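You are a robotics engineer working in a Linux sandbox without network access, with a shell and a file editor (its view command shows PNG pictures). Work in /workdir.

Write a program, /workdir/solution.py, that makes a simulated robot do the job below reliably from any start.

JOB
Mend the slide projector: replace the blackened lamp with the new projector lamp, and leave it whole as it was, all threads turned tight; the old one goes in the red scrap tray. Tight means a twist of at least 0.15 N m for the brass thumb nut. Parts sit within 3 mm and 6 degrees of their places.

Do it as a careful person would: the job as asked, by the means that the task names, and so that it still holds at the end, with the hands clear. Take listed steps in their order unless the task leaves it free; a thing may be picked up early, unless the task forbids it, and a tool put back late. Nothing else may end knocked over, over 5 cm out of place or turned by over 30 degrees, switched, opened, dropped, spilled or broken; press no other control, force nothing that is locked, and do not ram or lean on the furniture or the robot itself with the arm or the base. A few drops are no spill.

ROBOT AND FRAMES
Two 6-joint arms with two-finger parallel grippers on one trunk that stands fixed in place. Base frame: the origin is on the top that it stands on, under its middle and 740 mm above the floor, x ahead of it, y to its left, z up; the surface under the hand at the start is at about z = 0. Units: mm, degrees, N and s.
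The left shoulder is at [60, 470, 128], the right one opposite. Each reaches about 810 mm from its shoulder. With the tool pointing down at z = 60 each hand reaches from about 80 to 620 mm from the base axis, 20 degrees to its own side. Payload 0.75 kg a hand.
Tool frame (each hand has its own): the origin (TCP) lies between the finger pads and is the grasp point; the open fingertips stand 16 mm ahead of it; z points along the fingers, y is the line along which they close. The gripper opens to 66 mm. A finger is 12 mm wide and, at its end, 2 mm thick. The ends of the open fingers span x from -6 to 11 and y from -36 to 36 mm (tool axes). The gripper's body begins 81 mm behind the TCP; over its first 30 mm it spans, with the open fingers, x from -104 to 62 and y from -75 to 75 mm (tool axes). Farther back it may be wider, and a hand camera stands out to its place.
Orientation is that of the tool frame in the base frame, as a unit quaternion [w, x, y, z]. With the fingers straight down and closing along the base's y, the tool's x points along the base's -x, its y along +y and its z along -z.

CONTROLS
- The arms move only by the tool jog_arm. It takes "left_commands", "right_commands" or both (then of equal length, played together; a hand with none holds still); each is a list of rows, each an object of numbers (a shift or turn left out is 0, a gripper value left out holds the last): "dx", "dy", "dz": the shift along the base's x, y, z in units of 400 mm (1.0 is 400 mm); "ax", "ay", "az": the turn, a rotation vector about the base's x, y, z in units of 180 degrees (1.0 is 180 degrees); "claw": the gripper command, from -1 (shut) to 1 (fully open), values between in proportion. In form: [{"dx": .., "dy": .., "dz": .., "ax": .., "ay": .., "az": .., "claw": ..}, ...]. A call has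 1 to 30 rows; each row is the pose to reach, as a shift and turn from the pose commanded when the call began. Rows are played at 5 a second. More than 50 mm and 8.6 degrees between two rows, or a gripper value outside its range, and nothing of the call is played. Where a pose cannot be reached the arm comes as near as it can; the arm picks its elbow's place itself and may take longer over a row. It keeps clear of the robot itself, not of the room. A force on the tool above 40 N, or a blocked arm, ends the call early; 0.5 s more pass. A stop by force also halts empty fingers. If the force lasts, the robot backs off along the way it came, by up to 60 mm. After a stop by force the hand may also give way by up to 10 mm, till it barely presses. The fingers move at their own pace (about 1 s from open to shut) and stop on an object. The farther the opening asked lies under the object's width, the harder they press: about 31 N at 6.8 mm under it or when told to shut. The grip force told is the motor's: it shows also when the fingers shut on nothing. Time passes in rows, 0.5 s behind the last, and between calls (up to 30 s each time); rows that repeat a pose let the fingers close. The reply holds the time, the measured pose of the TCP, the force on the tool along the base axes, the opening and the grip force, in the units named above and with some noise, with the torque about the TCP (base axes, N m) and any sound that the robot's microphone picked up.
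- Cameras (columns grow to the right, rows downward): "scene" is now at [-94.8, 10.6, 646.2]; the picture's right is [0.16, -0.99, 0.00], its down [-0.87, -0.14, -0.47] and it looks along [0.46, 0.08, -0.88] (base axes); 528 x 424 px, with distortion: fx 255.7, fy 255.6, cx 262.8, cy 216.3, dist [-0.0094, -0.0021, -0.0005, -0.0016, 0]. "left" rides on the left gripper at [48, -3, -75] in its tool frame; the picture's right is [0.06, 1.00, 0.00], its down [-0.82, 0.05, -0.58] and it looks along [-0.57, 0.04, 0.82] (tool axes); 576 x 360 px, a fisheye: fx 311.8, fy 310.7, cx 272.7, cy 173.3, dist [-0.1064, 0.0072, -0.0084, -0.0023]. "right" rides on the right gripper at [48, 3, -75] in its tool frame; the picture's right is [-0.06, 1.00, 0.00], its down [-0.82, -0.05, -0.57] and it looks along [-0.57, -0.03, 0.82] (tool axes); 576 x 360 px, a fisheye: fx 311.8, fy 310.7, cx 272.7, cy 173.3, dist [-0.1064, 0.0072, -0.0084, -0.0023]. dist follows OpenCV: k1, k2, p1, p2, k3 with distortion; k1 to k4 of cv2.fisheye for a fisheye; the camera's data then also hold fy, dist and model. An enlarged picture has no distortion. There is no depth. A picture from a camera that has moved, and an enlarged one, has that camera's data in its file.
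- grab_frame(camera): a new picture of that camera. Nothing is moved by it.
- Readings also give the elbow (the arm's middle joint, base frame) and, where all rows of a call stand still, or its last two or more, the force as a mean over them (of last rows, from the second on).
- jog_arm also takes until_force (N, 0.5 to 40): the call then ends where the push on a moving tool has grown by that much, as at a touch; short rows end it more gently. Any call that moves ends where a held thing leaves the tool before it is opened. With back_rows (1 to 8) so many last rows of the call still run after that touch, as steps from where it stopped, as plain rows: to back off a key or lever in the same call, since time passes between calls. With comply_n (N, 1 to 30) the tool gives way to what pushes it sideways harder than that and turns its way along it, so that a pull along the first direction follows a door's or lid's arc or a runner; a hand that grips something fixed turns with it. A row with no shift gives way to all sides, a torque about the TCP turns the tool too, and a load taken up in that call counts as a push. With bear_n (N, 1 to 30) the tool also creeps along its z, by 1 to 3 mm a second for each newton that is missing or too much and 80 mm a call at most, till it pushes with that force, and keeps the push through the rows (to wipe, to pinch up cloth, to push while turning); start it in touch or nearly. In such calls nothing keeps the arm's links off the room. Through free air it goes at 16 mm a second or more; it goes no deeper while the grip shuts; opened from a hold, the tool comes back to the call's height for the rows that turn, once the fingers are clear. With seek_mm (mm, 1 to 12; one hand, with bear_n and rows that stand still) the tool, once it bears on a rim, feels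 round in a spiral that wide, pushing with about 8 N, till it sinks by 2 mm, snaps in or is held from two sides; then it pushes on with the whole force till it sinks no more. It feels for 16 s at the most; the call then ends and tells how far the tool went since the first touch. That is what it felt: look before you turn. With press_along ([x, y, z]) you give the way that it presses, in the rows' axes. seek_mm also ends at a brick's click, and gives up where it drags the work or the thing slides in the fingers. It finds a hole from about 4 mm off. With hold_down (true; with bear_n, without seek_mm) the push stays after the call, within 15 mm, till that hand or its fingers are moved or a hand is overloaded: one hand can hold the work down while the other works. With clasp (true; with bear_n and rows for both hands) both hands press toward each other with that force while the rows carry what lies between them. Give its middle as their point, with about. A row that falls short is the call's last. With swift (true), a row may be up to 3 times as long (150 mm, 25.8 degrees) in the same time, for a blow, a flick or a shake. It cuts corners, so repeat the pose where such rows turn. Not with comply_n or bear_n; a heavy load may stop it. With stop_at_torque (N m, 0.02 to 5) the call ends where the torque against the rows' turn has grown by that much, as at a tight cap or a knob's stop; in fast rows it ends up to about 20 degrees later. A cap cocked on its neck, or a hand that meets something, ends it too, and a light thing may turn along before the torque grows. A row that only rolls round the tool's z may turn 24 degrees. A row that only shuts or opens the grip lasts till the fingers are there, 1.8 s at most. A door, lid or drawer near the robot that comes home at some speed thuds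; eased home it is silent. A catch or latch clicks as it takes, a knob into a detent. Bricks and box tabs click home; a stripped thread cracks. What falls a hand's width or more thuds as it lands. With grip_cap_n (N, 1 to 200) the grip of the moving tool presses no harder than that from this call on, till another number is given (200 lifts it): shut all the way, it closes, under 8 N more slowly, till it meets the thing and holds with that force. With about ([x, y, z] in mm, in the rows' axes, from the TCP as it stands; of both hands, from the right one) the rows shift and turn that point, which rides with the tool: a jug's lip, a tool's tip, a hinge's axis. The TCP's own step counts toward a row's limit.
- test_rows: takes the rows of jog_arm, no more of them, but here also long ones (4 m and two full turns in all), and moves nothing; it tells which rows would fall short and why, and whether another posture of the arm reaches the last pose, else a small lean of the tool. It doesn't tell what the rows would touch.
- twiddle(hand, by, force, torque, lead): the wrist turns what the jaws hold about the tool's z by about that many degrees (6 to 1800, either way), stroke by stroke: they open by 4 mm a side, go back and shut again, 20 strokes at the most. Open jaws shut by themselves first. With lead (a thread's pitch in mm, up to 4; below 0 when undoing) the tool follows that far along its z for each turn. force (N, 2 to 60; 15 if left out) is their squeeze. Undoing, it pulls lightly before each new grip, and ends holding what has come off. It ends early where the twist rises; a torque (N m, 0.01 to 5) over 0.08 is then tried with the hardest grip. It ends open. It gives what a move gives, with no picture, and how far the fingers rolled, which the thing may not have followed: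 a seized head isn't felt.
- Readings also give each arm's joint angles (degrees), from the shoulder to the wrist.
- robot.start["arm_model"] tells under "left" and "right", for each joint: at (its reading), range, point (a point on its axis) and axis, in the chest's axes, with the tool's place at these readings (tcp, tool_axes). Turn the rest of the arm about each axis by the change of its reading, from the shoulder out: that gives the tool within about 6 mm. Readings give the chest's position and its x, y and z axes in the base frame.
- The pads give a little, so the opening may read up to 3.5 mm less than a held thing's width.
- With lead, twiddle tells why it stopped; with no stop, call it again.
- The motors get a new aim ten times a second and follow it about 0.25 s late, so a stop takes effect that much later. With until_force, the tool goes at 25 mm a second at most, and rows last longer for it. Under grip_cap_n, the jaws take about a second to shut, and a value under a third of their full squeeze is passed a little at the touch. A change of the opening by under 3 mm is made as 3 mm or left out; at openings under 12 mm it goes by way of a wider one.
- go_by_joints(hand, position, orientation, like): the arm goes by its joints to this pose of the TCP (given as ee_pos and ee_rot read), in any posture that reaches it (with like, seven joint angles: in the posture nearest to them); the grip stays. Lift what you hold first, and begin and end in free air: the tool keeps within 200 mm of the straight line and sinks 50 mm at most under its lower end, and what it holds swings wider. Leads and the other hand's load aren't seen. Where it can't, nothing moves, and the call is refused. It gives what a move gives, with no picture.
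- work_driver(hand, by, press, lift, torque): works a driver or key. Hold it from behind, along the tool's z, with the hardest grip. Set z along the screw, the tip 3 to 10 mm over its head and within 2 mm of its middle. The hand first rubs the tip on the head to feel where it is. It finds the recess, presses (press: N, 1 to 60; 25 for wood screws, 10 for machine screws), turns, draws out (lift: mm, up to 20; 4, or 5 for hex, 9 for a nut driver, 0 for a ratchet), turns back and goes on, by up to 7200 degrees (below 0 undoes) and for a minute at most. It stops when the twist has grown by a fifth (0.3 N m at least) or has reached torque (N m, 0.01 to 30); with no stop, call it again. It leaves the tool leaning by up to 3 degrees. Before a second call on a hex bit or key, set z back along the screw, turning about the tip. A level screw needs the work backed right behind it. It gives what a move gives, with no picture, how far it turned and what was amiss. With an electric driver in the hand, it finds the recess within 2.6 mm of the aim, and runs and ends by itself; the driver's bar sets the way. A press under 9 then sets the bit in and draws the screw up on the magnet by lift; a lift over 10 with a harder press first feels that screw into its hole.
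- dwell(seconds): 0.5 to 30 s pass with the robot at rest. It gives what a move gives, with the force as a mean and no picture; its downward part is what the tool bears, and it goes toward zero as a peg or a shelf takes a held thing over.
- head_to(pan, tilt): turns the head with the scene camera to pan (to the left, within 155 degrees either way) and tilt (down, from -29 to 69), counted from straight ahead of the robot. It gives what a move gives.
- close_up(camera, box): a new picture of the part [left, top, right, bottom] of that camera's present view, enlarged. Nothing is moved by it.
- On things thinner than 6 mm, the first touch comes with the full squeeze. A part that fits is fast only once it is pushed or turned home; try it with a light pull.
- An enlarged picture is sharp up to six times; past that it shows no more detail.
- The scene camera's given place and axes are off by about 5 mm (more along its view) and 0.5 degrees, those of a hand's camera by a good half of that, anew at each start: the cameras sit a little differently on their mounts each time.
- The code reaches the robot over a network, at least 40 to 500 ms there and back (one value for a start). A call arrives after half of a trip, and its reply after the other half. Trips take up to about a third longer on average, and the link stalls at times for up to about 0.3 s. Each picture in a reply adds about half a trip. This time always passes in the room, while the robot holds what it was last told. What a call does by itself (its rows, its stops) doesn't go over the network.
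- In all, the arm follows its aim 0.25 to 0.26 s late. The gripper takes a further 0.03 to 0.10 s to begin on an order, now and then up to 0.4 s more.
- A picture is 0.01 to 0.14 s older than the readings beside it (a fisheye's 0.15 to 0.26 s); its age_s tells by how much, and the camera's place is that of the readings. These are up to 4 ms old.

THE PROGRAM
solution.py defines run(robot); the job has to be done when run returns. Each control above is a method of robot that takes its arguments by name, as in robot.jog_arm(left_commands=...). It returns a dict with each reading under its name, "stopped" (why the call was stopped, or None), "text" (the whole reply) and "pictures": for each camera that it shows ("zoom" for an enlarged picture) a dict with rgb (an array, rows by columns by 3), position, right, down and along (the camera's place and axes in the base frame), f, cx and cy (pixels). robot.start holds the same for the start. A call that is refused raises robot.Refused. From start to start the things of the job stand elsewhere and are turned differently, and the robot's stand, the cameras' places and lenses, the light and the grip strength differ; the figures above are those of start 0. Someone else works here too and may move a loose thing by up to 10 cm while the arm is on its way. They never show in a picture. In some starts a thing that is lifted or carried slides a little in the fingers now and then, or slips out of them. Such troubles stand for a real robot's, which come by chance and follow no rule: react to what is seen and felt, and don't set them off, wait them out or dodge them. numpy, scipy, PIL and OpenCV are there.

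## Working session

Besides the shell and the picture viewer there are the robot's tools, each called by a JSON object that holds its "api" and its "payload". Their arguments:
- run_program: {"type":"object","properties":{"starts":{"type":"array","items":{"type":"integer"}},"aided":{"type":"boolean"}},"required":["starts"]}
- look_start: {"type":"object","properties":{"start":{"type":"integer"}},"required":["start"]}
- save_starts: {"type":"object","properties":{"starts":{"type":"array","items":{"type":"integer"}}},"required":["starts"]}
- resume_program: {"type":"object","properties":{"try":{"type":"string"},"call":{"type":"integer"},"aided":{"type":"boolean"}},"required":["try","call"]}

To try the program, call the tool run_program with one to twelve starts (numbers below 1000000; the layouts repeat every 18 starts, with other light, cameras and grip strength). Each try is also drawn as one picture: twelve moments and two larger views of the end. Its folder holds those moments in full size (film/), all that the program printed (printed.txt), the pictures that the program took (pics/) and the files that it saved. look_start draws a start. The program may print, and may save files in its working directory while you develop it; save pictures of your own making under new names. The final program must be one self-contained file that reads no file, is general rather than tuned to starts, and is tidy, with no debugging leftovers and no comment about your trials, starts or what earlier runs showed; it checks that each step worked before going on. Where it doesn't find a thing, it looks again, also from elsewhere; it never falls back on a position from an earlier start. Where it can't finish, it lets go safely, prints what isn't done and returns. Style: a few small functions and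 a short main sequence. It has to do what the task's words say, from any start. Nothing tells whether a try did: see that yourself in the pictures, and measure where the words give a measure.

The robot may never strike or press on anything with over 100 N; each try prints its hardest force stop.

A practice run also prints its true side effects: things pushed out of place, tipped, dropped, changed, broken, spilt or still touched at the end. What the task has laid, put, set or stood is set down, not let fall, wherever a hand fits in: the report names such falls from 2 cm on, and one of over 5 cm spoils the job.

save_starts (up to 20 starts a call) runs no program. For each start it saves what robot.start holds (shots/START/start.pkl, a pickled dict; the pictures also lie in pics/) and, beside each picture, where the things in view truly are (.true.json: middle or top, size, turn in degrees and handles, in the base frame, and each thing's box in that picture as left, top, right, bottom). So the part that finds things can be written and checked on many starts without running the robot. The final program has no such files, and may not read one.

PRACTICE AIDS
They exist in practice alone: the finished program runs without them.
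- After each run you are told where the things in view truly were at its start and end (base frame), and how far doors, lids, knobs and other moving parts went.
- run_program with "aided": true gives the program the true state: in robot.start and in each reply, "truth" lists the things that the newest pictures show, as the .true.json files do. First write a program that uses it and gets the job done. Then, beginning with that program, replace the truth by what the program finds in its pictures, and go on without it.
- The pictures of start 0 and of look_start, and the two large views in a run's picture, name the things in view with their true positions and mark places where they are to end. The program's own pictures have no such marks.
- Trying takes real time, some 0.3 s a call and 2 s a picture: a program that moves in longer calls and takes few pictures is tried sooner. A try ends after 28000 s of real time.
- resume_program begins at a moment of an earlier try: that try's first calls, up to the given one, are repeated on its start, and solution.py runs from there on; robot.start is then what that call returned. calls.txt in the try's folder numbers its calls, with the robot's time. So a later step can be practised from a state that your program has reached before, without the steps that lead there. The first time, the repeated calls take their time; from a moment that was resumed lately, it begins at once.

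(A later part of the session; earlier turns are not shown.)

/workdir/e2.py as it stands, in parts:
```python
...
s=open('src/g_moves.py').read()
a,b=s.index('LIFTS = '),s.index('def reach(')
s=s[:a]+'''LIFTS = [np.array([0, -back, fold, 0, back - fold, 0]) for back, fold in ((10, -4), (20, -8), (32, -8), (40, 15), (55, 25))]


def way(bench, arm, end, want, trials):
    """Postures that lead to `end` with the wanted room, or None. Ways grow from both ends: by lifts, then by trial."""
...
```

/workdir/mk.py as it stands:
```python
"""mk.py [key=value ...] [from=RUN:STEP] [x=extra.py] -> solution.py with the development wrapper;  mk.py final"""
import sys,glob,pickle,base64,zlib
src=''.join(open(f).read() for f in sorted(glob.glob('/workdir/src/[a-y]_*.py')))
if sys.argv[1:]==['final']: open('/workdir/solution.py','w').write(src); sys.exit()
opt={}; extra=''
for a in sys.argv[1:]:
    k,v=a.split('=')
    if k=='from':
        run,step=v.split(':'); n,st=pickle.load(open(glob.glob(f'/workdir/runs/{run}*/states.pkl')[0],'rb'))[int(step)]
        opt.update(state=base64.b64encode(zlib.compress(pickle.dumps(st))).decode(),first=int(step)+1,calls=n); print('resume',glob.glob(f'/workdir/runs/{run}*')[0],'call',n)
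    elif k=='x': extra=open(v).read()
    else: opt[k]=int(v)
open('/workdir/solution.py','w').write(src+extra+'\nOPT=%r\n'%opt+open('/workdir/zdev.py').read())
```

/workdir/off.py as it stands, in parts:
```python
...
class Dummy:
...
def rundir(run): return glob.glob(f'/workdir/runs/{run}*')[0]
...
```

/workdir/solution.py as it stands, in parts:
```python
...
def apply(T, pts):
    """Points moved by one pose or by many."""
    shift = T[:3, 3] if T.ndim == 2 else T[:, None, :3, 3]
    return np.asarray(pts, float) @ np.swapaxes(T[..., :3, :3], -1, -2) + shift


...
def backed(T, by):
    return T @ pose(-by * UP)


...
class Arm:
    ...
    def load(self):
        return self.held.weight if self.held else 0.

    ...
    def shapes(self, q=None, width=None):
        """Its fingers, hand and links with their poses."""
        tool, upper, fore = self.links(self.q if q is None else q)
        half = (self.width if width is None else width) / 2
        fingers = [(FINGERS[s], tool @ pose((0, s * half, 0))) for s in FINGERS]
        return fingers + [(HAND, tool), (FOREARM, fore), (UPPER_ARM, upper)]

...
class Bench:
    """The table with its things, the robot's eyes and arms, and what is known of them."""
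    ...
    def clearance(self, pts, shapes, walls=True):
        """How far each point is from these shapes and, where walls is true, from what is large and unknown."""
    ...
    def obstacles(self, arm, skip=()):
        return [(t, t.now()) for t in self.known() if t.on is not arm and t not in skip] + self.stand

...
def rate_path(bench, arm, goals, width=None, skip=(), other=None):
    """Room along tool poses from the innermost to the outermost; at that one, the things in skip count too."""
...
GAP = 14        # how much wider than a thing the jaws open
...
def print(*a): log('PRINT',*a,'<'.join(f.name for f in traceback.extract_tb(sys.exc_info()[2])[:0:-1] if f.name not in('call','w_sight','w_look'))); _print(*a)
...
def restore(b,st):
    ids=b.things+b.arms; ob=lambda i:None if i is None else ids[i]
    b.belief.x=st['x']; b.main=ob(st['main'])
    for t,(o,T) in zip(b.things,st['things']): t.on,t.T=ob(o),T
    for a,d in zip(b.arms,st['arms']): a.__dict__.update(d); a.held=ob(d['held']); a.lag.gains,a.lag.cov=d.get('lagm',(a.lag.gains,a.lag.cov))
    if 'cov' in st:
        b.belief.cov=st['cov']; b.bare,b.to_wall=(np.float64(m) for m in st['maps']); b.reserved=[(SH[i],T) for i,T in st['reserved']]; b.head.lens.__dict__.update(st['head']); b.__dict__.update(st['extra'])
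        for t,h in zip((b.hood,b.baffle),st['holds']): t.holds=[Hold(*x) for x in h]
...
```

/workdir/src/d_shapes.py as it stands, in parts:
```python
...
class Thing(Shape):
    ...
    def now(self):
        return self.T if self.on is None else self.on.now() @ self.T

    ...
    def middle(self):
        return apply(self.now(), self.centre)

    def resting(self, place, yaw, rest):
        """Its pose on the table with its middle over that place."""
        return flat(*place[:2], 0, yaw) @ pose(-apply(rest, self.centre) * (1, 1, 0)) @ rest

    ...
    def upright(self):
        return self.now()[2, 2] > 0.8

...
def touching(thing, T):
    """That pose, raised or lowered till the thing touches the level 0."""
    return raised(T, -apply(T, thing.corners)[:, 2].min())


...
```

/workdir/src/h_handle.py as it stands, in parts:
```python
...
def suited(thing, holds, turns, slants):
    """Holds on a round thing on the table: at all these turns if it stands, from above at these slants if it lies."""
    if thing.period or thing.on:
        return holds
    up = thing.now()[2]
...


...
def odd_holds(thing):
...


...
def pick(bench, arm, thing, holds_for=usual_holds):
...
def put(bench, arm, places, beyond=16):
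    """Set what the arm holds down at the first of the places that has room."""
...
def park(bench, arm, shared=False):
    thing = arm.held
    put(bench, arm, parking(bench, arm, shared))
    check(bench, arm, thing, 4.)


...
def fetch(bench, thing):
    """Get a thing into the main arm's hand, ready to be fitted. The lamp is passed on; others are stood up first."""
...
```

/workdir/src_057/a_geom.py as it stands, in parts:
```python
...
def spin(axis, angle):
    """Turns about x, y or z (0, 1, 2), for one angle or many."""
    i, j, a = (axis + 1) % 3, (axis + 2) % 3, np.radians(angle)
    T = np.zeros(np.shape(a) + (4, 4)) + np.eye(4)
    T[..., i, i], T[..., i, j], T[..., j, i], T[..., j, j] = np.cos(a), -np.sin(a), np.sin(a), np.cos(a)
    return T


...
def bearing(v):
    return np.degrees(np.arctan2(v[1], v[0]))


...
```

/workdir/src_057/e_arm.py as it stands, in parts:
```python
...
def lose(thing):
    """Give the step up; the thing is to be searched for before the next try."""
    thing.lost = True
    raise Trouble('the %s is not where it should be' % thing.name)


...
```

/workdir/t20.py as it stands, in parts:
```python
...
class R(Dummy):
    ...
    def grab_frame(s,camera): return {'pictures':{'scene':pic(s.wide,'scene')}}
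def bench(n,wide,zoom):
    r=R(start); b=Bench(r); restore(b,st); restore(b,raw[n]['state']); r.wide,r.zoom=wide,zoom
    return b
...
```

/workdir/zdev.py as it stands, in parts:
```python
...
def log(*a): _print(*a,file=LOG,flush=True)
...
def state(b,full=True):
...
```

{"api": "resume_program", "payload": {"try": "052_start500021", "call": 519, "aided": true}}

```text
start 500021: the program ran to its end; ended at 1043 s after 227 calls; force stops 0; side effects: none; picture: runs/065_start500021/film.png
truly, at the start (base frame, mm): slide projector middle [160.0, 110.0, 87.0], turned -81.0 degrees; lamp hood middle [150.0, 176.0, 107.0], turned -81.0 degrees; new projector lamp middle [177.0, -152.0, 16.0], turned -74.0 degrees; brass thumb nut middle [112.0, 170.0, 178.0], turned -81.0 degrees; brass thumb nut middle [187.0, 181.0, 178.0], turned -81.0 degrees; scrap top [226.0, 348.0, 4.0], turned -114.0 degrees; red scrap tray middle [226.0, 348.0, 15.0], turned -114.0 degrees; spare lamp parts board middle [233.0, -308.0, 11.0], turned -79.0 degrees; projector leaflet middle [550.0, 386.0, 133.0], turned -98.0 degrees
truly, at the end (base frame, mm): slide projector middle [160.0, 110.0, 87.0], turned -81.0 degrees; copper heat baffle middle [151.0, 177.0, 147.0], turned -81.0 degrees; lamp hood middle [151.0, 175.0, 107.0], turned -81.0 degrees; brass thumb nut middle [-5.0, 180.0, 16.0], turned -25.0 degrees; brass thumb nut middle [335.0, 141.0, 16.0], turned 5.0 degrees; blackened lamp middle [212.0, 344.0, 20.0], turned 141.0 degrees; scrap top [226.0, 348.0, 4.0], turned -114.0 degrees; red scrap tray middle [226.0, 348.0, 15.0], turned -114.0 degrees; spare lamp parts board middle [233.0, -308.0, 11.0], turned -79.0 degrees; projector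 leaflet middle [550.0, 386.0, 133.0], turned -98.0 degrees
Trouble: there is no room to put the thumb nut down
Trouble: there is no room to put the thumb nut down
Trouble: there is no room to put the thumb nut down
Not done: t, t
```

```bash
cd /workdir && cp final_057.py solution.py; grep -n "LAID\|LYING\|TRUTH\|TESTOK\|PRINT\|->\|STEP" runs/065_start500021/log.txt | cut -c1-180 | head -50
```

```text
1:===== STEP 11 endwise ['thumb nut'] t 0 cpu 0
6:   -> thumb nut [340.5 140.7  14.7] axis [0.   0.02 1.  ] yaw 109 err [-4.5  1.3  1.3] tilt [0, 0]
10:   -> thumb nut [340.6 140.4  13.8] axis [0.   0.01 1.  ] yaw 109 err [-4.6  1.6  2.2] tilt [0, 0]
26:   -> thumb nut [340.9 139.8  46.3] axis [-0.    0.02  1.  ] yaw 108 inhand [-2.2  0.4 12.5] [ 0.01 -0.   -1.  ] err [-4.9  1.2  1.7] tilt [0, 0]
30:   -> thumb nut [341.6 140.8  58. ] axis [ 0.01 -0.    1.  ] yaw 108 inhand [-2.1  0.4 12.4] [ 0.01  0.   -1.  ] err [-4.6  1.2  2. ] tilt [0, 1]
44:   -> thumb nut [341.1 140.4  14.9] axis [0.   0.01 1.  ] yaw 108 err [-4.1  0.6  1.1] tilt [0, 0]
49:   -> thumb nut [341.6 140.1  13.4] axis [-0.    0.02  1.  ] yaw 108 err [-4.6  0.9  2.6] tilt [0, 0]
54:   -> thumb nut [341.2 140.4  13.1] axis [-0.    0.01  1.  ] yaw 108 err [-4.2  0.6  2.9] tilt [0, 0]
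55:   -> thumb nut [341.2 140.4  13.1] axis [-0.    0.01  1.  ] yaw 108 err [-4.2  0.6  2.9] tilt [0, 0]
69:   -> thumb nut [341.9 140.8  45.4] axis [-0.  0.  1.] yaw -73 inhand [-7.   0.2 19. ] [-0.51 -0.   -0.86] err [-4.9  1.2  2.6] tilt [0, 1]
70:   -> thumb nut [341.9 140.8  45.4] axis [-0.  0.  1.] yaw -73 inhand [-7.   0.2 19. ] [-0.51 -0.   -0.86] err [-4.9  1.2  2.6] tilt [0, 1]
71:LYING
72:PRINT Trouble: there is no room to put the thumb nut down choose<best_place<put<park<endwise
78:   -> thumb nut [342.2 143.2  61.7] axis [0. 0. 1.] yaw -73 inhand [-7.1  0.1 19.1] [-0.51 -0.   -0.86] err [-5.2  0.8  3.3] tilt [0, 1]
79:   -> thumb nut [342.2 143.2  61.7] axis [0. 0. 1.] yaw -73 inhand [-7.1  0.1 19.1] [-0.51 -0.   -0.86] err [-5.2  0.8  3.3] tilt [0, 1]
93:   -> thumb nut [341.4 140.2  13.2] axis [-0.02 -0.01  1.  ] yaw -73 err [-5.4  0.8  2.8] tilt [0, 0]
97:   -> thumb nut [339.8 140.3  13.4] axis [ 0.01 -0.02  1.  ] yaw -72 err [-3.8  0.7  2.6] tilt [0, 0]
101:   -> thumb nut [340.5 139.8  13.4] axis [ 0.02 -0.01  1.  ] yaw -72 err [-4.5  1.2  2.6] tilt [0, 0]
113:   -> thumb nut [339.5 139.5  45.1] axis [ 0.01 -0.01  1.  ] yaw -72 inhand [-2.1  0.1 11.8] [-0.   -0.01 -1.  ] err [-3.5  1.5  1.9] tilt [0, 1]
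117:   -> thumb nut [338.2 140.2  60.2] axis [-0.  0.  1.] yaw -72 inhand [-2.1  0.1 11.6] [-0.01 -0.01 -1.  ] err [-4.2  1.8  1.8] tilt [0, 1]
131:   -> thumb nut [340.1 140.8  14.4] axis [ 0.01 -0.01  1.  ] yaw -72 err [-4.1  1.2  1.6] tilt [0, 0]
137:   -> thumb nut [340.5 140.6  12.8] axis [0.02 0.   1.  ] yaw -73 err [-4.5  1.4  3.2] tilt [0, 0]
142:   -> thumb nut [339.4 139.8  13.3] axis [0.01 0.01 1.  ] yaw -73 err [-3.4  2.2  2.7] tilt [0, 0]
143:   -> thumb nut [339.4 139.8  13.3] axis [0.01 0.01 1.  ] yaw -73 err [-3.4  2.2  2.7] tilt [0, 0]
157:   -> thumb nut [340.7 139.4  44.7] axis [0.02 0.01 1.  ] yaw 107 inhand [-3.   0.4 19.8] [-0.5  -0.01 -0.87] err [-3.7  2.6  3.3] tilt [0, 1]
158:LYING
159:PRINT Trouble: there is no room to put the thumb nut down choose<best_place<put<park<endwise
164:   -> thumb nut [341.7 139.8  63.8] axis [-0.01 -0.    1.  ] yaw 107 inhand [-3.   0.4 19.8] [-0.5  -0.01 -0.87] err [-3.7  1.2  3.2] tilt [0, 1]
179:   -> thumb nut [342.2 136.8  13.4] axis [0.   0.01 1.  ] yaw 107 err [-3.2  2.2  2.6] tilt [0, 0]
183:   -> thumb nut [344.7 138.1  14.1] axis [-0.    0.01  1.  ] yaw 106 err [-5.7  0.9  1.9] tilt [0, 0]
187:   -> thumb nut [343.6 137.4  14. ] axis [0.   0.01 1.  ] yaw 106 err [-4.6  1.6  2. ] tilt [0, 0]
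203:   -> thumb nut [343.5 138.   42.4] axis [0.01 0.02 1.  ] yaw 106 inhand [-2.5  0.3 13.6] [ 0.01 -0.01 -1.  ] err [-4.5  1.   2.6] tilt [0, 1]
207:   -> thumb nut [340.2 141.2  62.5] axis [ 0.   -0.01  1.  ] yaw 106 inhand [-2.3  0.3 13.3] [ 0.   -0.02 -1.  ] err [-4.2  0.8  2.5] tilt [0, 1]
220:   -> thumb nut [339.6 140.   14.3] axis [0.   0.01 1.  ] yaw 106 err [-4.6  1.   1.7] tilt [0, 0]
224:   -> thumb nut [340.2 139.9  13.5] axis [-0.    0.01  1.  ] yaw 105 err [-5.2  1.1  2.5] tilt [0, 0]
229:   -> thumb nut [340.  139.9  13.2] axis [-0.  0.  1.] yaw 106 err [-5.   1.1  2.8] tilt [0, 0]
230:   -> thumb nut [340.  139.9  13.2] axis [-0.  0.  1.] yaw 106 err [-5.   1.1  2.8] tilt [0, 0]
245:   -> thumb nut [342.7 139.2  42.1] axis [-0. -0.  1.] yaw -74 inhand [-1.8  0.1 21. ] [-0.49 -0.   -0.87] err [-4.7  0.8  2.9] tilt [0, 1]
246:   -> thumb nut [342.7 139.2  42.1] axis [-0. -0.  1.] yaw -74 inhand [-1.8  0.1 21. ] [-0.49 -0.   -0.87] err [-4.7  0.8  2.9] tilt [0, 1]
247:LYING
248:PRINT Trouble: there is no room to put the thumb nut down choose<best_place<put<park<endwise
250:===== STEP 12 park [''] t 988.6 cpu 403
255:   -> thumb nut [339.1 142.   59. ] axis [ 0.01 -0.01  1.  ] yaw -74 inhand [-1.8  0.1 21. ] [-0.49 -0.   -0.87] err [-5.1  1.   3. ] tilt [0, 1]
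256:   -> thumb nut [339.1 142.   59. ] axis [ 0.01 -0.01  1.  ] yaw -74 inhand [-1.8  0.1 21. ] [-0.49 -0.   -0.87] err [-5.1  1.   3. ] tilt [0, 1]
270:   -> thumb nut [340.3 139.9  12.9] axis [-0.01 -0.    1.  ] yaw -74 err [-5.3  1.1  3.1] tilt [0, 0]
272:===== STEP 13 draw_back [] t 1037.8 cpu 404
277:PRINT Not done: t, t 
```

```bash
cd /workdir && cat > /tmp/xd.py <<'E'

def truth_of(bench, key):
    r = bench.robot.grab_frame(camera='scene')
    return [(x['centre'], x['yaw'], x['tilt']) for x in r['truth'] if key in x['name']]
def endwise(bench, nut, slants, state):
    arm = bench.main
    if not state:
        state.append(1); fetch(bench, nut)
        lie = touching(nut, spin(1, 48) @ spin(2, -bearing(nut.T[1]) + 90))
        put(bench, arm, [nut.resting(p, yaw, lie) for p in ((345, 120), (340, 60)) for yaw in range(0, 360, 30)], 3)
        lose(nut)
    log('TRUTH', truth_of(bench, 'nut'), nut.middle().round(), nut.now()[:3, 2].round(2))
    if not nut.upright(): pick(bench, arm, nut, lambda t: suited(t, t.odd_holds[-2:], (0,), slants)); log('ENDWISE')
    fetch(bench, nut); park(bench, arm); log('TESTOK')
_so = steps_of
def steps_of(b): s = _so(b); return s[:11] + [('t', endwise, (b.nuts[1], (45, -45), [])), ('t', endwise, (b.nuts[1], (25, -25), []))]
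E
python3 mk.py raw=1 tries=3 from=052_start500021:10 x=/tmp/xd.py
```

```text
resume /workdir/runs/052_start500021 call 519
```

{"api": "resume_program", "payload": {"try": "052_start500021", "call": 519, "aided": true}}

```text
start 500021: the program ran to its end; ended at 774 s after 51 calls; force stops 0; side effects: none; picture: runs/066_start500021/film.png
truly, at the start (base frame, mm): slide projector middle [160.0, 110.0, 87.0], turned -81.0 degrees; lamp hood middle [150.0, 176.0, 107.0], turned -81.0 degrees; new projector lamp middle [177.0, -152.0, 16.0], turned -74.0 degrees; brass thumb nut middle [112.0, 170.0, 178.0], turned -81.0 degrees; brass thumb nut middle [187.0, 181.0, 178.0], turned -81.0 degrees; scrap top [226.0, 348.0, 4.0], turned -114.0 degrees; red scrap tray middle [226.0, 348.0, 15.0], turned -114.0 degrees; spare lamp parts board middle [233.0, -308.0, 11.0], turned -79.0 degrees; projector leaflet middle [550.0, 386.0, 133.0], turned -98.0 degrees
truly, at the end (base frame, mm): slide projector middle [160.0, 110.0, 87.0], turned -81.0 degrees; copper heat baffle middle [151.0, 177.0, 147.0], turned -81.0 degrees; lamp hood middle [151.0, 175.0, 107.0], turned -81.0 degrees; brass thumb nut middle [-5.0, 180.0, 16.0], turned -25.0 degrees; brass thumb nut middle [336.0, 64.0, 11.0], turned -3.0 degrees; blackened lamp middle [212.0, 344.0, 20.0], turned 141.0 degrees; scrap top [226.0, 348.0, 4.0], turned -114.0 degrees; red scrap tray middle [226.0, 348.0, 15.0], turned -114.0 degrees; spare lamp parts board middle [233.0, -308.0, 11.0], turned -79.0 degrees; projector leaflet middle [550.0, 386.0, 133.0], turned -98.0 degrees
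Trouble: the thumb nut is not where it should be
Trouble: there is no room to take the thumb nut
Trouble: there is no room to take the thumb nut
Not done: t, t
```

```bash
cd /workdir && cp final_057.py solution.py; grep -n "LAID\|LYING\|TRUTH\|TESTOK\|PRINT\|->\|STEP" runs/066_start500021/log.txt | cut -c1-180 | tail -14; cat > t26.py <<'E'
from off import *
run='066'; d=rundir(run)
st=pickle.load(open(d+'/states.pkl','rb'))[11][1]
start=pickle.load(open(rundir('052_start500021')+'/start.pkl','rb'))
b=Bench(Dummy(start)); restore(b,st); nut=b.nuts[1]; arm=b.arms[0]
print(nut.middle(),nut.now()[:3,2])
for a in (0,12,-12,25,-25,45,-45):
  for h in suited(nut,nut.odd_holds[-2:],0,(a,)):
    tool=nut.now()@h.T
    r=rate_path(b,arm,[backed(tool,d) for d in (0,26,60)],h.width+GAP,[nut])
    if r:
        q=r[1][0]; sh=b.obstacles(arm,[nut])
        parts=[round(float(min(b.clearance(apply(T,s.skin),sh).min(),apply(T,s.skin)[:,2].min())),1) for s,T in arm.shapes(q,h.width+GAP)]
        print(a,round(r[0],1),tool[:3,2].round(2).tolist(),tool[:3,1].round(2).tolist(),h.width,parts)
    else: print(a,None)
E
python3 t26.py
```

```text
59:   -> thumb nut [341.5  67.4  15.5] axis [ 0.  0. -1.] yaw 180 err [-5.5 -3.4 -4.5] tilt [0, 76]
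61:   -> thumb nut [332.5  65.2  15.5] axis [0. 0. 1.] yaw 0 err [ 3.5 -1.2 -4.5] tilt [0, 76]
63:   -> thumb nut [339.7  60.7  11.8] axis [0.06 0.99 0.13] yaw 87 err [-3.7  3.3 -0.8] tilt [0, 76]
65:   -> thumb nut [339.6  64.1  10.5] axis [0.48 0.84 0.26] yaw 60 err [-3.6 -0.1  0.5] tilt [0, 76]
67:   -> thumb nut [344.2  70.6  10.5] axis [-0.78 -0.57  0.26] yaw -144 err [-8.2 -6.6  0.5] tilt [0, 76]
69:   -> thumb nut [343.3  62.3  10.5] axis [-0.65  0.72  0.26] yaw 132 err [-7.3  1.7  0.5] tilt [0, 76]
71:   -> thumb nut [344.4  68.4  15.5] axis [ 0.  0. -1.] yaw 180 err [-8.4 -4.4 -4.5] tilt [0, 76]
73:   -> thumb nut [332.3  65.5  15.5] axis [0. 0. 1.] yaw 0 err [ 3.7 -1.5 -4.5] tilt [0, 76]
74:TRUTH [([-5.0, 180.0, 16.0], -25.0, 0), ([336.0, 64.0, 11.0], -3.0, 76)] [340.  61.  12.] [0.06 0.99 0.13]
75:PRINT Trouble: there is no room to take the thumb nut choose<best_hold<approach<grip<pick<endwise
76:TRUTH [([-5.0, 180.0, 16.0], -25.0, 0), ([336.0, 64.0, 11.0], -3.0, 76)] [340.  61.  12.] [0.06 0.99 0.13]
77:PRINT Trouble: there is no room to take the thumb nut choose<best_hold<approach<grip<pick<endwise
79:===== STEP 12 draw_back [] t 765.3 cpu 9
81:PRINT Not done: t, t 
[339.69  60.75  11.77] [0.06 0.99 0.13]
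0 3.1 [0.01, 0.13, -0.99] [0.06, 0.99, 0.13] 31 [4.6, 10.7, 40.9, 43.8, 40.7]
0 3.1 [0.01, 0.13, -0.99] [-0.06, -0.99, -0.13] 31 [10.7, 4.6, 23.2, 41.1, 40.4]
12 2.5 [-0.2, 0.14, -0.97] [0.06, 0.99, 0.13] 31 [4.0, 10.1, 45.6, 54.6, 40.2]
12 1.9 [-0.2, 0.14, -0.97] [-0.06, -0.99, -0.13] 31 [9.6, 3.4, 40.8, 54.6, 40.6]
-12 1.9 [0.22, 0.11, -0.97] [0.06, 0.99, 0.13] 31 [3.4, 9.6, 40.4, 41.2, 40.1]
-12 -8.1 [0.22, 0.11, -0.97] [-0.06, -0.99, -0.13] 31 [10.1, 4.0, -0.9, 40.3, 40.6]
25 None
25 None
-25 0.9 [0.43, 0.09, -0.9] [0.06, 0.99, 0.13] 31 [2.4, 8.5, 30.0, 40.3, 40.7]
-25 -28.9 [0.43, 0.09, -0.9] [-0.06, -0.99, -0.13] 31 [9.7, 3.6, -21.9, 40.5, 41.2]
45 None
45 None
-45 -23.3 [0.71, 0.05, -0.7] [0.06, 0.99, 0.13] 31 [1.4, 7.6, -0.0, 3.0, 40.2]
-45 -28.0 [0.71, 0.05, -0.7] [-0.06, -0.99, -0.13] 31 [9.5, 3.4, -19.3, 0.6, 40.4]
```

```bash
cd /workdir && sed -i "s/return s\[:11\] + .*/return s[:12] + [('t', endwise, (b.nuts[1], (-25, 25), [1])), ('t', endwise, (b.nuts[0], (45, -45, 25, -25, 0), []))]/" /tmp/xd.py; sed -i 's/((345, 120), (340, 60))/((330, 420), (340, 480))/' /tmp/xd.py; python3 mk.py raw=1 tries=3 from=066_start500021:11 x=/tmp/xd.py
```

```text
resume /workdir/runs/066_start500021 call 570
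```

{"api": "resume_program", "payload": {"try": "066_start500021", "call": 570, "aided": true}}

```text
start 500021: the program ran to its end; ended at 1123 s after 249 calls; force stops 0; side effects: none; picture: runs/067_start500021/film.png
truly, at the start (base frame, mm): slide projector middle [160.0, 110.0, 87.0], turned -81.0 degrees; lamp hood middle [150.0, 176.0, 107.0], turned -81.0 degrees; new projector lamp middle [177.0, -152.0, 16.0], turned -74.0 degrees; brass thumb nut middle [112.0, 170.0, 178.0], turned -81.0 degrees; brass thumb nut middle [187.0, 181.0, 178.0], turned -81.0 degrees; scrap top [226.0, 348.0, 4.0], turned -114.0 degrees; red scrap tray middle [226.0, 348.0, 15.0], turned -114.0 degrees; spare lamp parts board middle [233.0, -308.0, 11.0], turned -79.0 degrees; projector leaflet middle [550.0, 386.0, 133.0], turned -98.0 degrees
truly, at the end (base frame, mm): slide projector middle [160.0, 110.0, 87.0], turned -81.0 degrees; copper heat baffle middle [151.0, 177.0, 147.0], turned -81.0 degrees; lamp hood middle [151.0, 175.0, 107.0], turned -81.0 degrees; brass thumb nut middle [-40.0, 234.0, 12.0], turned -153.0 degrees; brass thumb nut middle [337.0, 141.0, 16.0], turned 15.0 degrees; blackened lamp middle [212.0, 344.0, 20.0], turned 141.0 degrees; scrap top [226.0, 348.0, 4.0], turned -114.0 degrees; red scrap tray middle [226.0, 348.0, 15.0], turned -114.0 degrees; spare lamp parts board middle [233.0, -308.0, 11.0], turned -79.0 degrees; projector leaflet middle [550.0, 386.0, 133.0], turned -98.0 degrees
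truly, parts that move: toaster browning dial turns from 0 (shut) to 250 (open) degrees: 100 at the start, 100 to 100 on the way, 100 at the end; typewriter Q key slides from 0 (shut) to 10 (open) mm: -0 at the start, -0 to -0 on the way, -0 at the end
Trouble: the thumb nut is not where it should be
Trouble: the thumb nut is not where it should be
Trouble: the thumb nut is not where it should be
Not done: t
```

```bash
cd /workdir && cp final_057.py solution.py; grep -n "LAID\|ENDW\|TRUTH\|TESTOK\|PRINT\|inhand\|STEP\|grasp" runs/067_start500021/log.txt | cut -c1-180 | tail -44
```

```text
1:===== STEP 12 endwise ['thumb nut', '', ''] t 0 cpu 0
2:TRUTH [([-5.0, 180.0, 16.0], -25.0, 0), ([336.0, 64.0, 11.0], -3.0, 76)] [340.  61.  12.] [0.06 0.99 0.13]
15:785.6 l jaws<grasp<grip B[335.5  58.5  21.4] ln[24.6 13. ] j6 76 lag[ 3.  -0.2  5.2  0.3] F[-0.5, -1.1, 4.4] Mz0.1 w31.6/18.5  
16:786.5 l jaws<grasp<grip B[335.6  58.5  21.4] ln[24.6 13. ] j6 76 lag[ 2.9 -0.2  5.2  0.3] F[-0.6, -1.4, 4.1] Mz0.04 w31.6/18.7  
22:   -> thumb nut [338.2  61.4  39.2] axis [-0.02  0.96  0.28] yaw 31 inhand [ 5.4 -0.4 16.5] [ 1.    0.   -0.03] err [-2.2  2.6 -0.2] tilt [0, 75]
23:ENDWISE
27:   -> thumb nut [339.7 139.9  56.5] axis [0.09 1.   0.  ] yaw 41 inhand [ 5.5 -0.5 16.5] [ 1.    0.   -0.03] err [-2.7  2.1 -1.5] tilt [0, 92]
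57:823.9 l jaws<grasp<grip B[341.3 158.2  19.8] ln[  3.7 -39. ] j6 47 lag[ 3.8 -1.   9.5  0.3] F[2.8, -2.0, -0.6] Mz0.03 w22.8/19.2  
58:824.7 l jaws<grasp<grip B[341.4 158.1  20. ] ln[  3.8 -39.1] j6 46 lag[ 3.7 -0.9  9.3  0.3] F[3.4, -2.2, 0.0] Mz0.04 w22.8/19.5  
62:   -> thumb nut [341.5 137.1  44.9] axis [0.1  0.99 0.02] yaw 2 inhand [ 4.4  0.7 21.3] [ 0.72  0.   -0.69] err [-4.5  2.9 -1.9] tilt [0, 90]
70:   -> thumb nut [359.1 182.7  58.3] axis [ 0.   -0.01  1.  ] yaw 89 inhand [ 3.8  0.7 21.4] [ 0.72  0.   -0.69] err [-6.1  2.3  0.7] tilt [0, 2]
98:870.4 l jaws<grasp<grip B[359.4 183.1  27.7] ln[ 0.5 -0.2] j6 -137 lag[ 5.2 -5.2 14.6  0.2] F[1.6, -0.5, 0.0] Mz-0.05 w22.8/18.6  
99:871.2 l jaws<grasp<grip B[359.5 183.   27.8] ln[ 0.6 -0.2] j6 -137 lag[ 5.1 -5.1 14.5  0.2] F[0.9, -1.0, -0.1] Mz-0.07 w22.8/17.8  
103:   -> thumb nut [358.5 184.7  42.5] axis [-0.01  0.01  1.  ] yaw 178 inhand [-2.7  0.4 12.6] [ 0.   -0.01 -1.  ] err [-4.5  1.3  1.5] tilt [0, 0]
107:   -> thumb nut [338.4 139.   60.6] axis [-0. -0.  1.] yaw 172 inhand [-2.7  0.4 12.6] [ 0.   -0.01 -1.  ] err [-4.4  1.   1.4] tilt [0, 1]
122:TESTOK
124:===== STEP 13 endwise ['thumb nut', '', ''] t 891.0 cpu 3
139:907.7 l jaws<grasp<grip B[  1.2 180.   28.9] ln[-0.5 -1. ] j6 159 lag[-1.7 -1.6  2.1 -0. ] F[-0.2, -3.0, 1.9] Mz0.0 w22.8/20.1  
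140:908.6 l jaws<grasp<grip B[  1.1 180.   28.9] ln[-0.5 -1. ] j6 159 lag[-1.6 -1.6  2.1 -0. ] F[-0.7, -3.1, 2.4] Mz0.03 w22.8/19.2  
145:   -> thumb nut [  0.5 178.7  47.4] axis [0.02 0.01 1.  ] yaw 58 inhand [-0.7  0.4 10.5] [ 0.   -0.01 -1.  ] err [-4.5  1.3 -2.4] tilt [1, 0]
154:   -> thumb nut [339.7 482.4  59.7] axis [ 0.01 -0.74  0.67] yaw -90 inhand [-0.8  0.4 10.6] [ 0.   -0.01 -1.  ] err [-8.7  1.6 -1.7] tilt [47, 0]
166:PRINT Trouble: the thumb nut is not where it should be lose<endwise
190:TRUTH [([337.0, 480.0, 11.0], -178.0, 76), ([337.0, 141.0, 16.0], 15.0, 0)] [342. 479.  11.] [ 0.   -0.96  0.28]
203:973.5 l jaws<grasp<grip B[341.7 482.6  21.8] ln[  1.2 -17.8] j6 156 lag[ 0.2 -1.2  1.1 -0.2] F[-1.1, 0.7, 2.9] Mz0.02 w32.0/19.0  
204:974.3 l jaws<grasp<grip B[341.7 482.6  21.8] ln[  1.1 -17.7] j6 156 lag[ 0.2 -1.2  1.1 -0.2] F[-1.3, 0.5, 3.9] Mz0.06 w32.0/18.1  
208:   -> thumb nut [344.1 478.9  40.2] axis [ 0.14 -0.94  0.33] yaw -87 inhand [ 5.8  0.9 16.1] [ 1.   -0.   -0.02] err [-7.1  1.1 -1.2] tilt [73, 0]
209:ENDWISE
219:   -> thumb nut [359.9 220.2  54.1] axis [ 0.08 -1.    0.01] yaw -105 inhand [ 5.8  0.4 16.2] [ 1.   -0.   -0.04] err [-5.9  0.8 -2.1] tilt [92, 0]
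248:1048.3 l jaws<grasp<grip B[363.8 203.6  21. ] ln[-2.2 39.4] j6 149 lag[ 2.7 -5.2 14.7 -0.4] F[2.6, -1.6, -0.2] Mz0.09 w22.8/19.1  
249:1049.2 l jaws<grasp<grip B[363.9 203.5  21.1] ln[-2.2 39.4] j6 149 lag[ 2.6 -5.1 14.6 -0.4] F[1.8, -2.4, -0.5] Mz0.06 w22.8/19.6  
253:PRINT Trouble: the thumb nut is not where it should be lose<rows<go<lift_out<pick<pick_up<fetch<endwise
276:TRUTH [([366.0, 222.0, 11.0], 163.0, 76), ([337.0, 141.0, 16.0], 15.0, 0)] [371. 221.  10.] [ 0.01 -0.96  0.29]
293:1088.3 l jaws<grasp<grip B[368.5 225.3  23. ] ln[ 29.4 -15.6] j6 109 lag[-0.9  0.2 -1.3  0.3] F[-0.1, -0.6, 4.8] Mz0.03 w32.3/17.7  
294:1089.2 l jaws<grasp<grip B[368.5 225.4  23. ] ln[ 29.4 -15.7] j6 110 lag[-0.9  0.2 -1.3  0.5] F[1.4, 0.0, 5.7] Mz0.08 w32.3/17.8  
299:   -> thumb nut [370.6 223.4  42.5] axis [ 0.01 -0.95  0.32] yaw -27 inhand [ 5.8  3.5 15.9] [ 1. -0.  0.] err [-2.6  0.6 -1.5] tilt [72, 0]
300:ENDWISE
307:PRINT Trouble: the thumb nut is not where it should be lose<rows<carry<by_joints<swing<swing<put<park<fetch<endwise
309:===== STEP 14 draw_back [] t 1118.4 cpu 41
313:PRINT Not done: t 
```

```bash
cd /workdir && ls && cmp solution.py final_057.py && echo same; diff -r src src_057 | head -300
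```

```text
batool.py
cl.sh
dev.py
e1.py
e2.py
ed.py
exp_common.py
fake.py
fake2.py
fake3.py
final_048.py
final_056.py
final_057.py
fits.py
lg.sh
mk.py
mkdrop.sh
mkexp.sh
mkres.py
mktop.sh
mont.py
o1.txt
o2.txt
off.py
old
pics
probe.py
runs
sheet.py
shots
slides.py
solution.py
src
src_024
src_029
src_034
src_038
src_041
src_042
src_046
src_049
src_056
src_057
start0
sum.sh
t1.py
t10.py
t11.py
t12.py
t13.py
t14.py
t15.py
t16.py
t17.py
t18.py
t19.py
t2.py
t20.py
t21.py
t22.py
t23.py
t24.py
t25.py
t26.py
t3.py
t4.py
t5.py
t6.py
t7.py
t8.py
t9.py
tw.sh
unused.py
x1.py
x2.py
x3.py
x4.py
x5.py
x6.py
xdrop.py
xledge.py
xtop.py
xw.py
zdev.py
same
diff -r src/b_fit.py src_057/b_fit.py
268,269c268,269
< def guesses(view, table, thing, parts, others, rests, likely):
<     """Poses of a thing (with its parts, [(pieces, pose on it)]) that suit the colours, best first.
---
> def guesses(view, thing, parts, others, likely):
>     """Poses of a thing on the table (with its parts, [(pieces, pose on it)]) that suit the colours, best first.
271,273c271,272
<     table: the table's colour; others: what else is known to be in the picture; rests: how the thing may lie;
<     likely(point) tells where it may be."""
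<     values, eye = {tint: i + 1 for i, tint in enumerate(TINTS)}, inv(view.T)
---
>     others: what else is known to be in the picture; likely(point) tells where the thing may be."""
>     values, table, eye = {tint: i + 1 for i, tint in enumerate(TINTS)}, table_hue(view), inv(view.T)
280,281c279,280
<     for rest in rests:
<         height, period = apply(rest, thing.centre)[2], thing.period if rest[2, 2] ** 2 > 0.8 else 360
---
>     for rest in thing.rests:
>         height, period = apply(rest, thing.centre)[2], thing.period if rest[2, 2] ** 2 > 0.5 else 360
291,292c290
<         wanted = len(distinct) < 4 or all(norm(T[2] - other[2]) > 0.1 for other in distinct)
<         if wanted and cover > 0.05 and apart and likely(apply(T, thing.centre)):
---
>         if len(distinct) < 4 and cover > 0.05 and apart and likely(apply(T, thing.centre)):
diff -r src/d_shapes.py src_057/d_shapes.py
70,72d69
<     def on_table(self):
<         return self.on is None and apply(self.T, self.corners)[:, 2].min() < 15
< 
97,100c94,95
< def from_side(places, past, tilts, flips=(180, 0)):
<     """Holds on a round thing at (height, width), the fingertips so far past its axis, tilted toward its top.
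< 
<     They are across it, or with flips of a quarter turn on its two ends."""
---
> def from_side(places, past, tilts):
>     """Holds across a round thing at (height, width), the fingertips so far past its axis, tilted toward its top."""
102c97
<             for p in past for height, width in places for tilt in tilts for flip in flips]
---
>             for p in past for height, width in places for tilt in tilts for flip in (180, 0)]
115,119d109
< def touching(thing, T):
<     """That pose, raised or lowered till the thing touches the level 0."""
<     return raised(T, -apply(T, thing.corners)[:, 2].min())
< 
< 
143c133
<                  from_side([(9, 13)], (4,), (-43, -60)) + from_side([(15.5, 31)], (4,), (0,), (90, -90)))
---
>                  from_side([(9, 13)], (4,), (-43,)))
diff -r src/f_bench.py src_057/f_bench.py
81,82c81
<             swivel = 1 if thing in self.nuts else doubt + 4
<             return eye.now() @ pose(TIPS), np.array([doubt + 1.5, 0.5, doubt + 1.5, 1, swivel, 1.5])
---
>             return eye.now() @ pose(TIPS), np.array([doubt + 1.5, 0.5, doubt + 1.5, 1, doubt + 4, 1.5])
86,87c85
<         height = min(doubt, 1.5 if thing in self.nuts and thing.on is None else 4)
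<         return pose(thing.middle()), np.array([doubt, doubt, height, tilt, tilt, 1 + doubt / 2])
---
>         return pose(thing.middle()), np.array([doubt, doubt, min(doubt, 4), tilt, tilt, 1 + doubt / 2])
159,160c157,158
<     def may_be_at(self, thing, near, level, point):
<         """Whether a point is within reach, or near a given one, and a thing can lie there on that level."""
---
>     def may_be_at(self, thing, near, point):
>         """Whether a point is within reach, or near a given one, and not inside one of the large things."""
162c160
<         shapes = [(t, t.now()) for t in self.known() if t in large and thing not in (t, t.on)]
---
>         shapes = [(t, t.T) for t in large if t is not thing and t.on is None and t.T is not None]
164,170c162
<         twins = [t for t in self.known() if t.name == thing.name and t is not thing and not t.lost]
<         over, under = self.clearance(np.array([[*point[:2], level + z] for z in (7, -3)]), shapes)
<         return within and over > 5 and (level == 0 or under < 0) and all(norm(t.middle() - point) > 20 for t in twins)
< 
<     def ledges(self):
<         """The middles of what else a small thing may have fallen on: the hood's top and the projector's base."""
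<         return [apply(self.hood.now(), (0, 0, 128)), apply(self.projector.now(), (66, 0, 34))]
---
>         return within and self.clearance(np.array([[*point[:2], 4]]), shapes)[0] > 5
178,184c170,173
<     def by_colours(self, view, eye, thing, ledge, likely):
<         """Poses of a thing that suit a picture's colours. A ledge is seen enlarged; there the thing may also lean."""
<         table, rests, beneath = table_hue(view), thing.rests, [self.board, self.tray]
<         if ledge is not None:
<             view, beneath = eye.picture(ledge, 135), [t for t in self.things if t not in self.nuts]
<             rests = [raised(T, ledge[2]) for T in (*rests, *[touching(thing, spin(1, lean)) for lean in (45, 125)])]
<         others = self.scene(view, eye, [t for t in self.things if thing in (t, t.on)] + beneath)
---
>     def spot(self, eye, thing, near=None, view=None):
>         """Find a thing on the table by its colours, and make sure of it by its edges."""
>         view, was = view or eye.wide(), (thing.on, thing.T)
>         parts = [t for t in self.things if t.on is thing]
186,192c175,177
<         return guesses(view, table, thing, drawn, others, rests, likely)
< 
<     def spot(self, eye, thing, near=None, view=None, ledge=None):
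<         """Find a thing on the table, or on a ledge, by its colours, and make sure of it by its edges."""
<         likely = partial(self.may_be_at, thing, near, 0 if ledge is None else ledge[2])
<         was, found, close, at, best = (thing.on, thing.T), [], None, None, 0
<         for T in self.by_colours(view or eye.wide(), eye, thing, ledge, likely):
---
>         found, close, at, best = [], None, None, 0
>         likely = partial(self.may_be_at, thing, near)
>         for T in guesses(view, thing, drawn, self.scene(view, eye, [thing, self.board, self.tray] + parts), likely):
diff -r src/g_moves.py src_057/g_moves.py
132c132
<     """Find a thing that lies about: from where the hand is, from the head, and then from elsewhere."""
---
>     """Find a thing that is on the table: from where the hand is, from the head, and then from elsewhere."""
142,143c142
<     small = thing.seat is not None and thing is not bench.hood
<     if small and any(bench.spot(bench.head, thing, ledge=p) for p in bench.ledges()) or look_round(bench, thing):
---
>     if look_round(bench, thing):
diff -r src/h_handle.py src_057/h_handle.py
51c51
<         seen.append((bench.look(arm, thing, 7., view) - 0.08 * (angle != 0), thing.T))
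---
>         seen.append((bench.look(arm, thing, 7., view), thing.T))
67,68c67,68
< def suited(thing, holds, turns, slants):
<     """Holds on a round thing on the table: at all these turns if it stands, from above at these slants if it lies."""
---
> def suited(thing, holds, turns):
>     """Holds on a round thing on the table: at all these turns if it stands, from above if it lies."""
72c72
<     return turned(holds, turns if abs(up[2]) > 0.8 else bearing(-up) + np.array(slants))
---
>     return turned(holds, turns if abs(up[2]) > 0.8 else bearing(-up) + np.array([0, 10, -10]))
76c76
<     return suited(thing, thing.holds if thing.upright() else thing.side_holds, (0, 45, -45), (0, 10, -10))
---
>     return suited(thing, thing.holds if thing.upright() else thing.side_holds, (0, 45, -45))
80c80
<     return suited(thing, thing.odd_holds, range(0, 360, 30), (0, 12, -12, 25, -25, 45, -45))
---
>     return suited(thing, thing.odd_holds, range(0, 360, 30))
144d143
<     from_table = thing.on_table()
148c147
<     if from_table and apply(thing.T, thing.centre)[2] > depth + 6:
---
>     if apply(thing.T, thing.centre)[2] > depth + 6 and apply(place, thing.corners)[:, 2].min() < 15:
205a205,209
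> 
> 
> def touching(thing, T):
>     """That pose, raised or lowered till the thing touches the level 0."""
>     return raised(T, -apply(T, thing.corners)[:, 2].min())
diff -r src/i_main.py src_057/i_main.py
19a20
>     arm = bench.main
21,25c22,24
<         (unscrew if part in bench.nuts else pick)(bench, bench.main, part)
<     elif part.on is None and not part.on_table():
<         pick_up(bench, part)
<     if part.on in bench.arms:
<         park(bench, part.on, shared=part.on is not bench.main)
---
>         (unscrew if part in bench.nuts else pick)(bench, arm, part)
>     if part.on is arm:
>         park(bench, arm)
```

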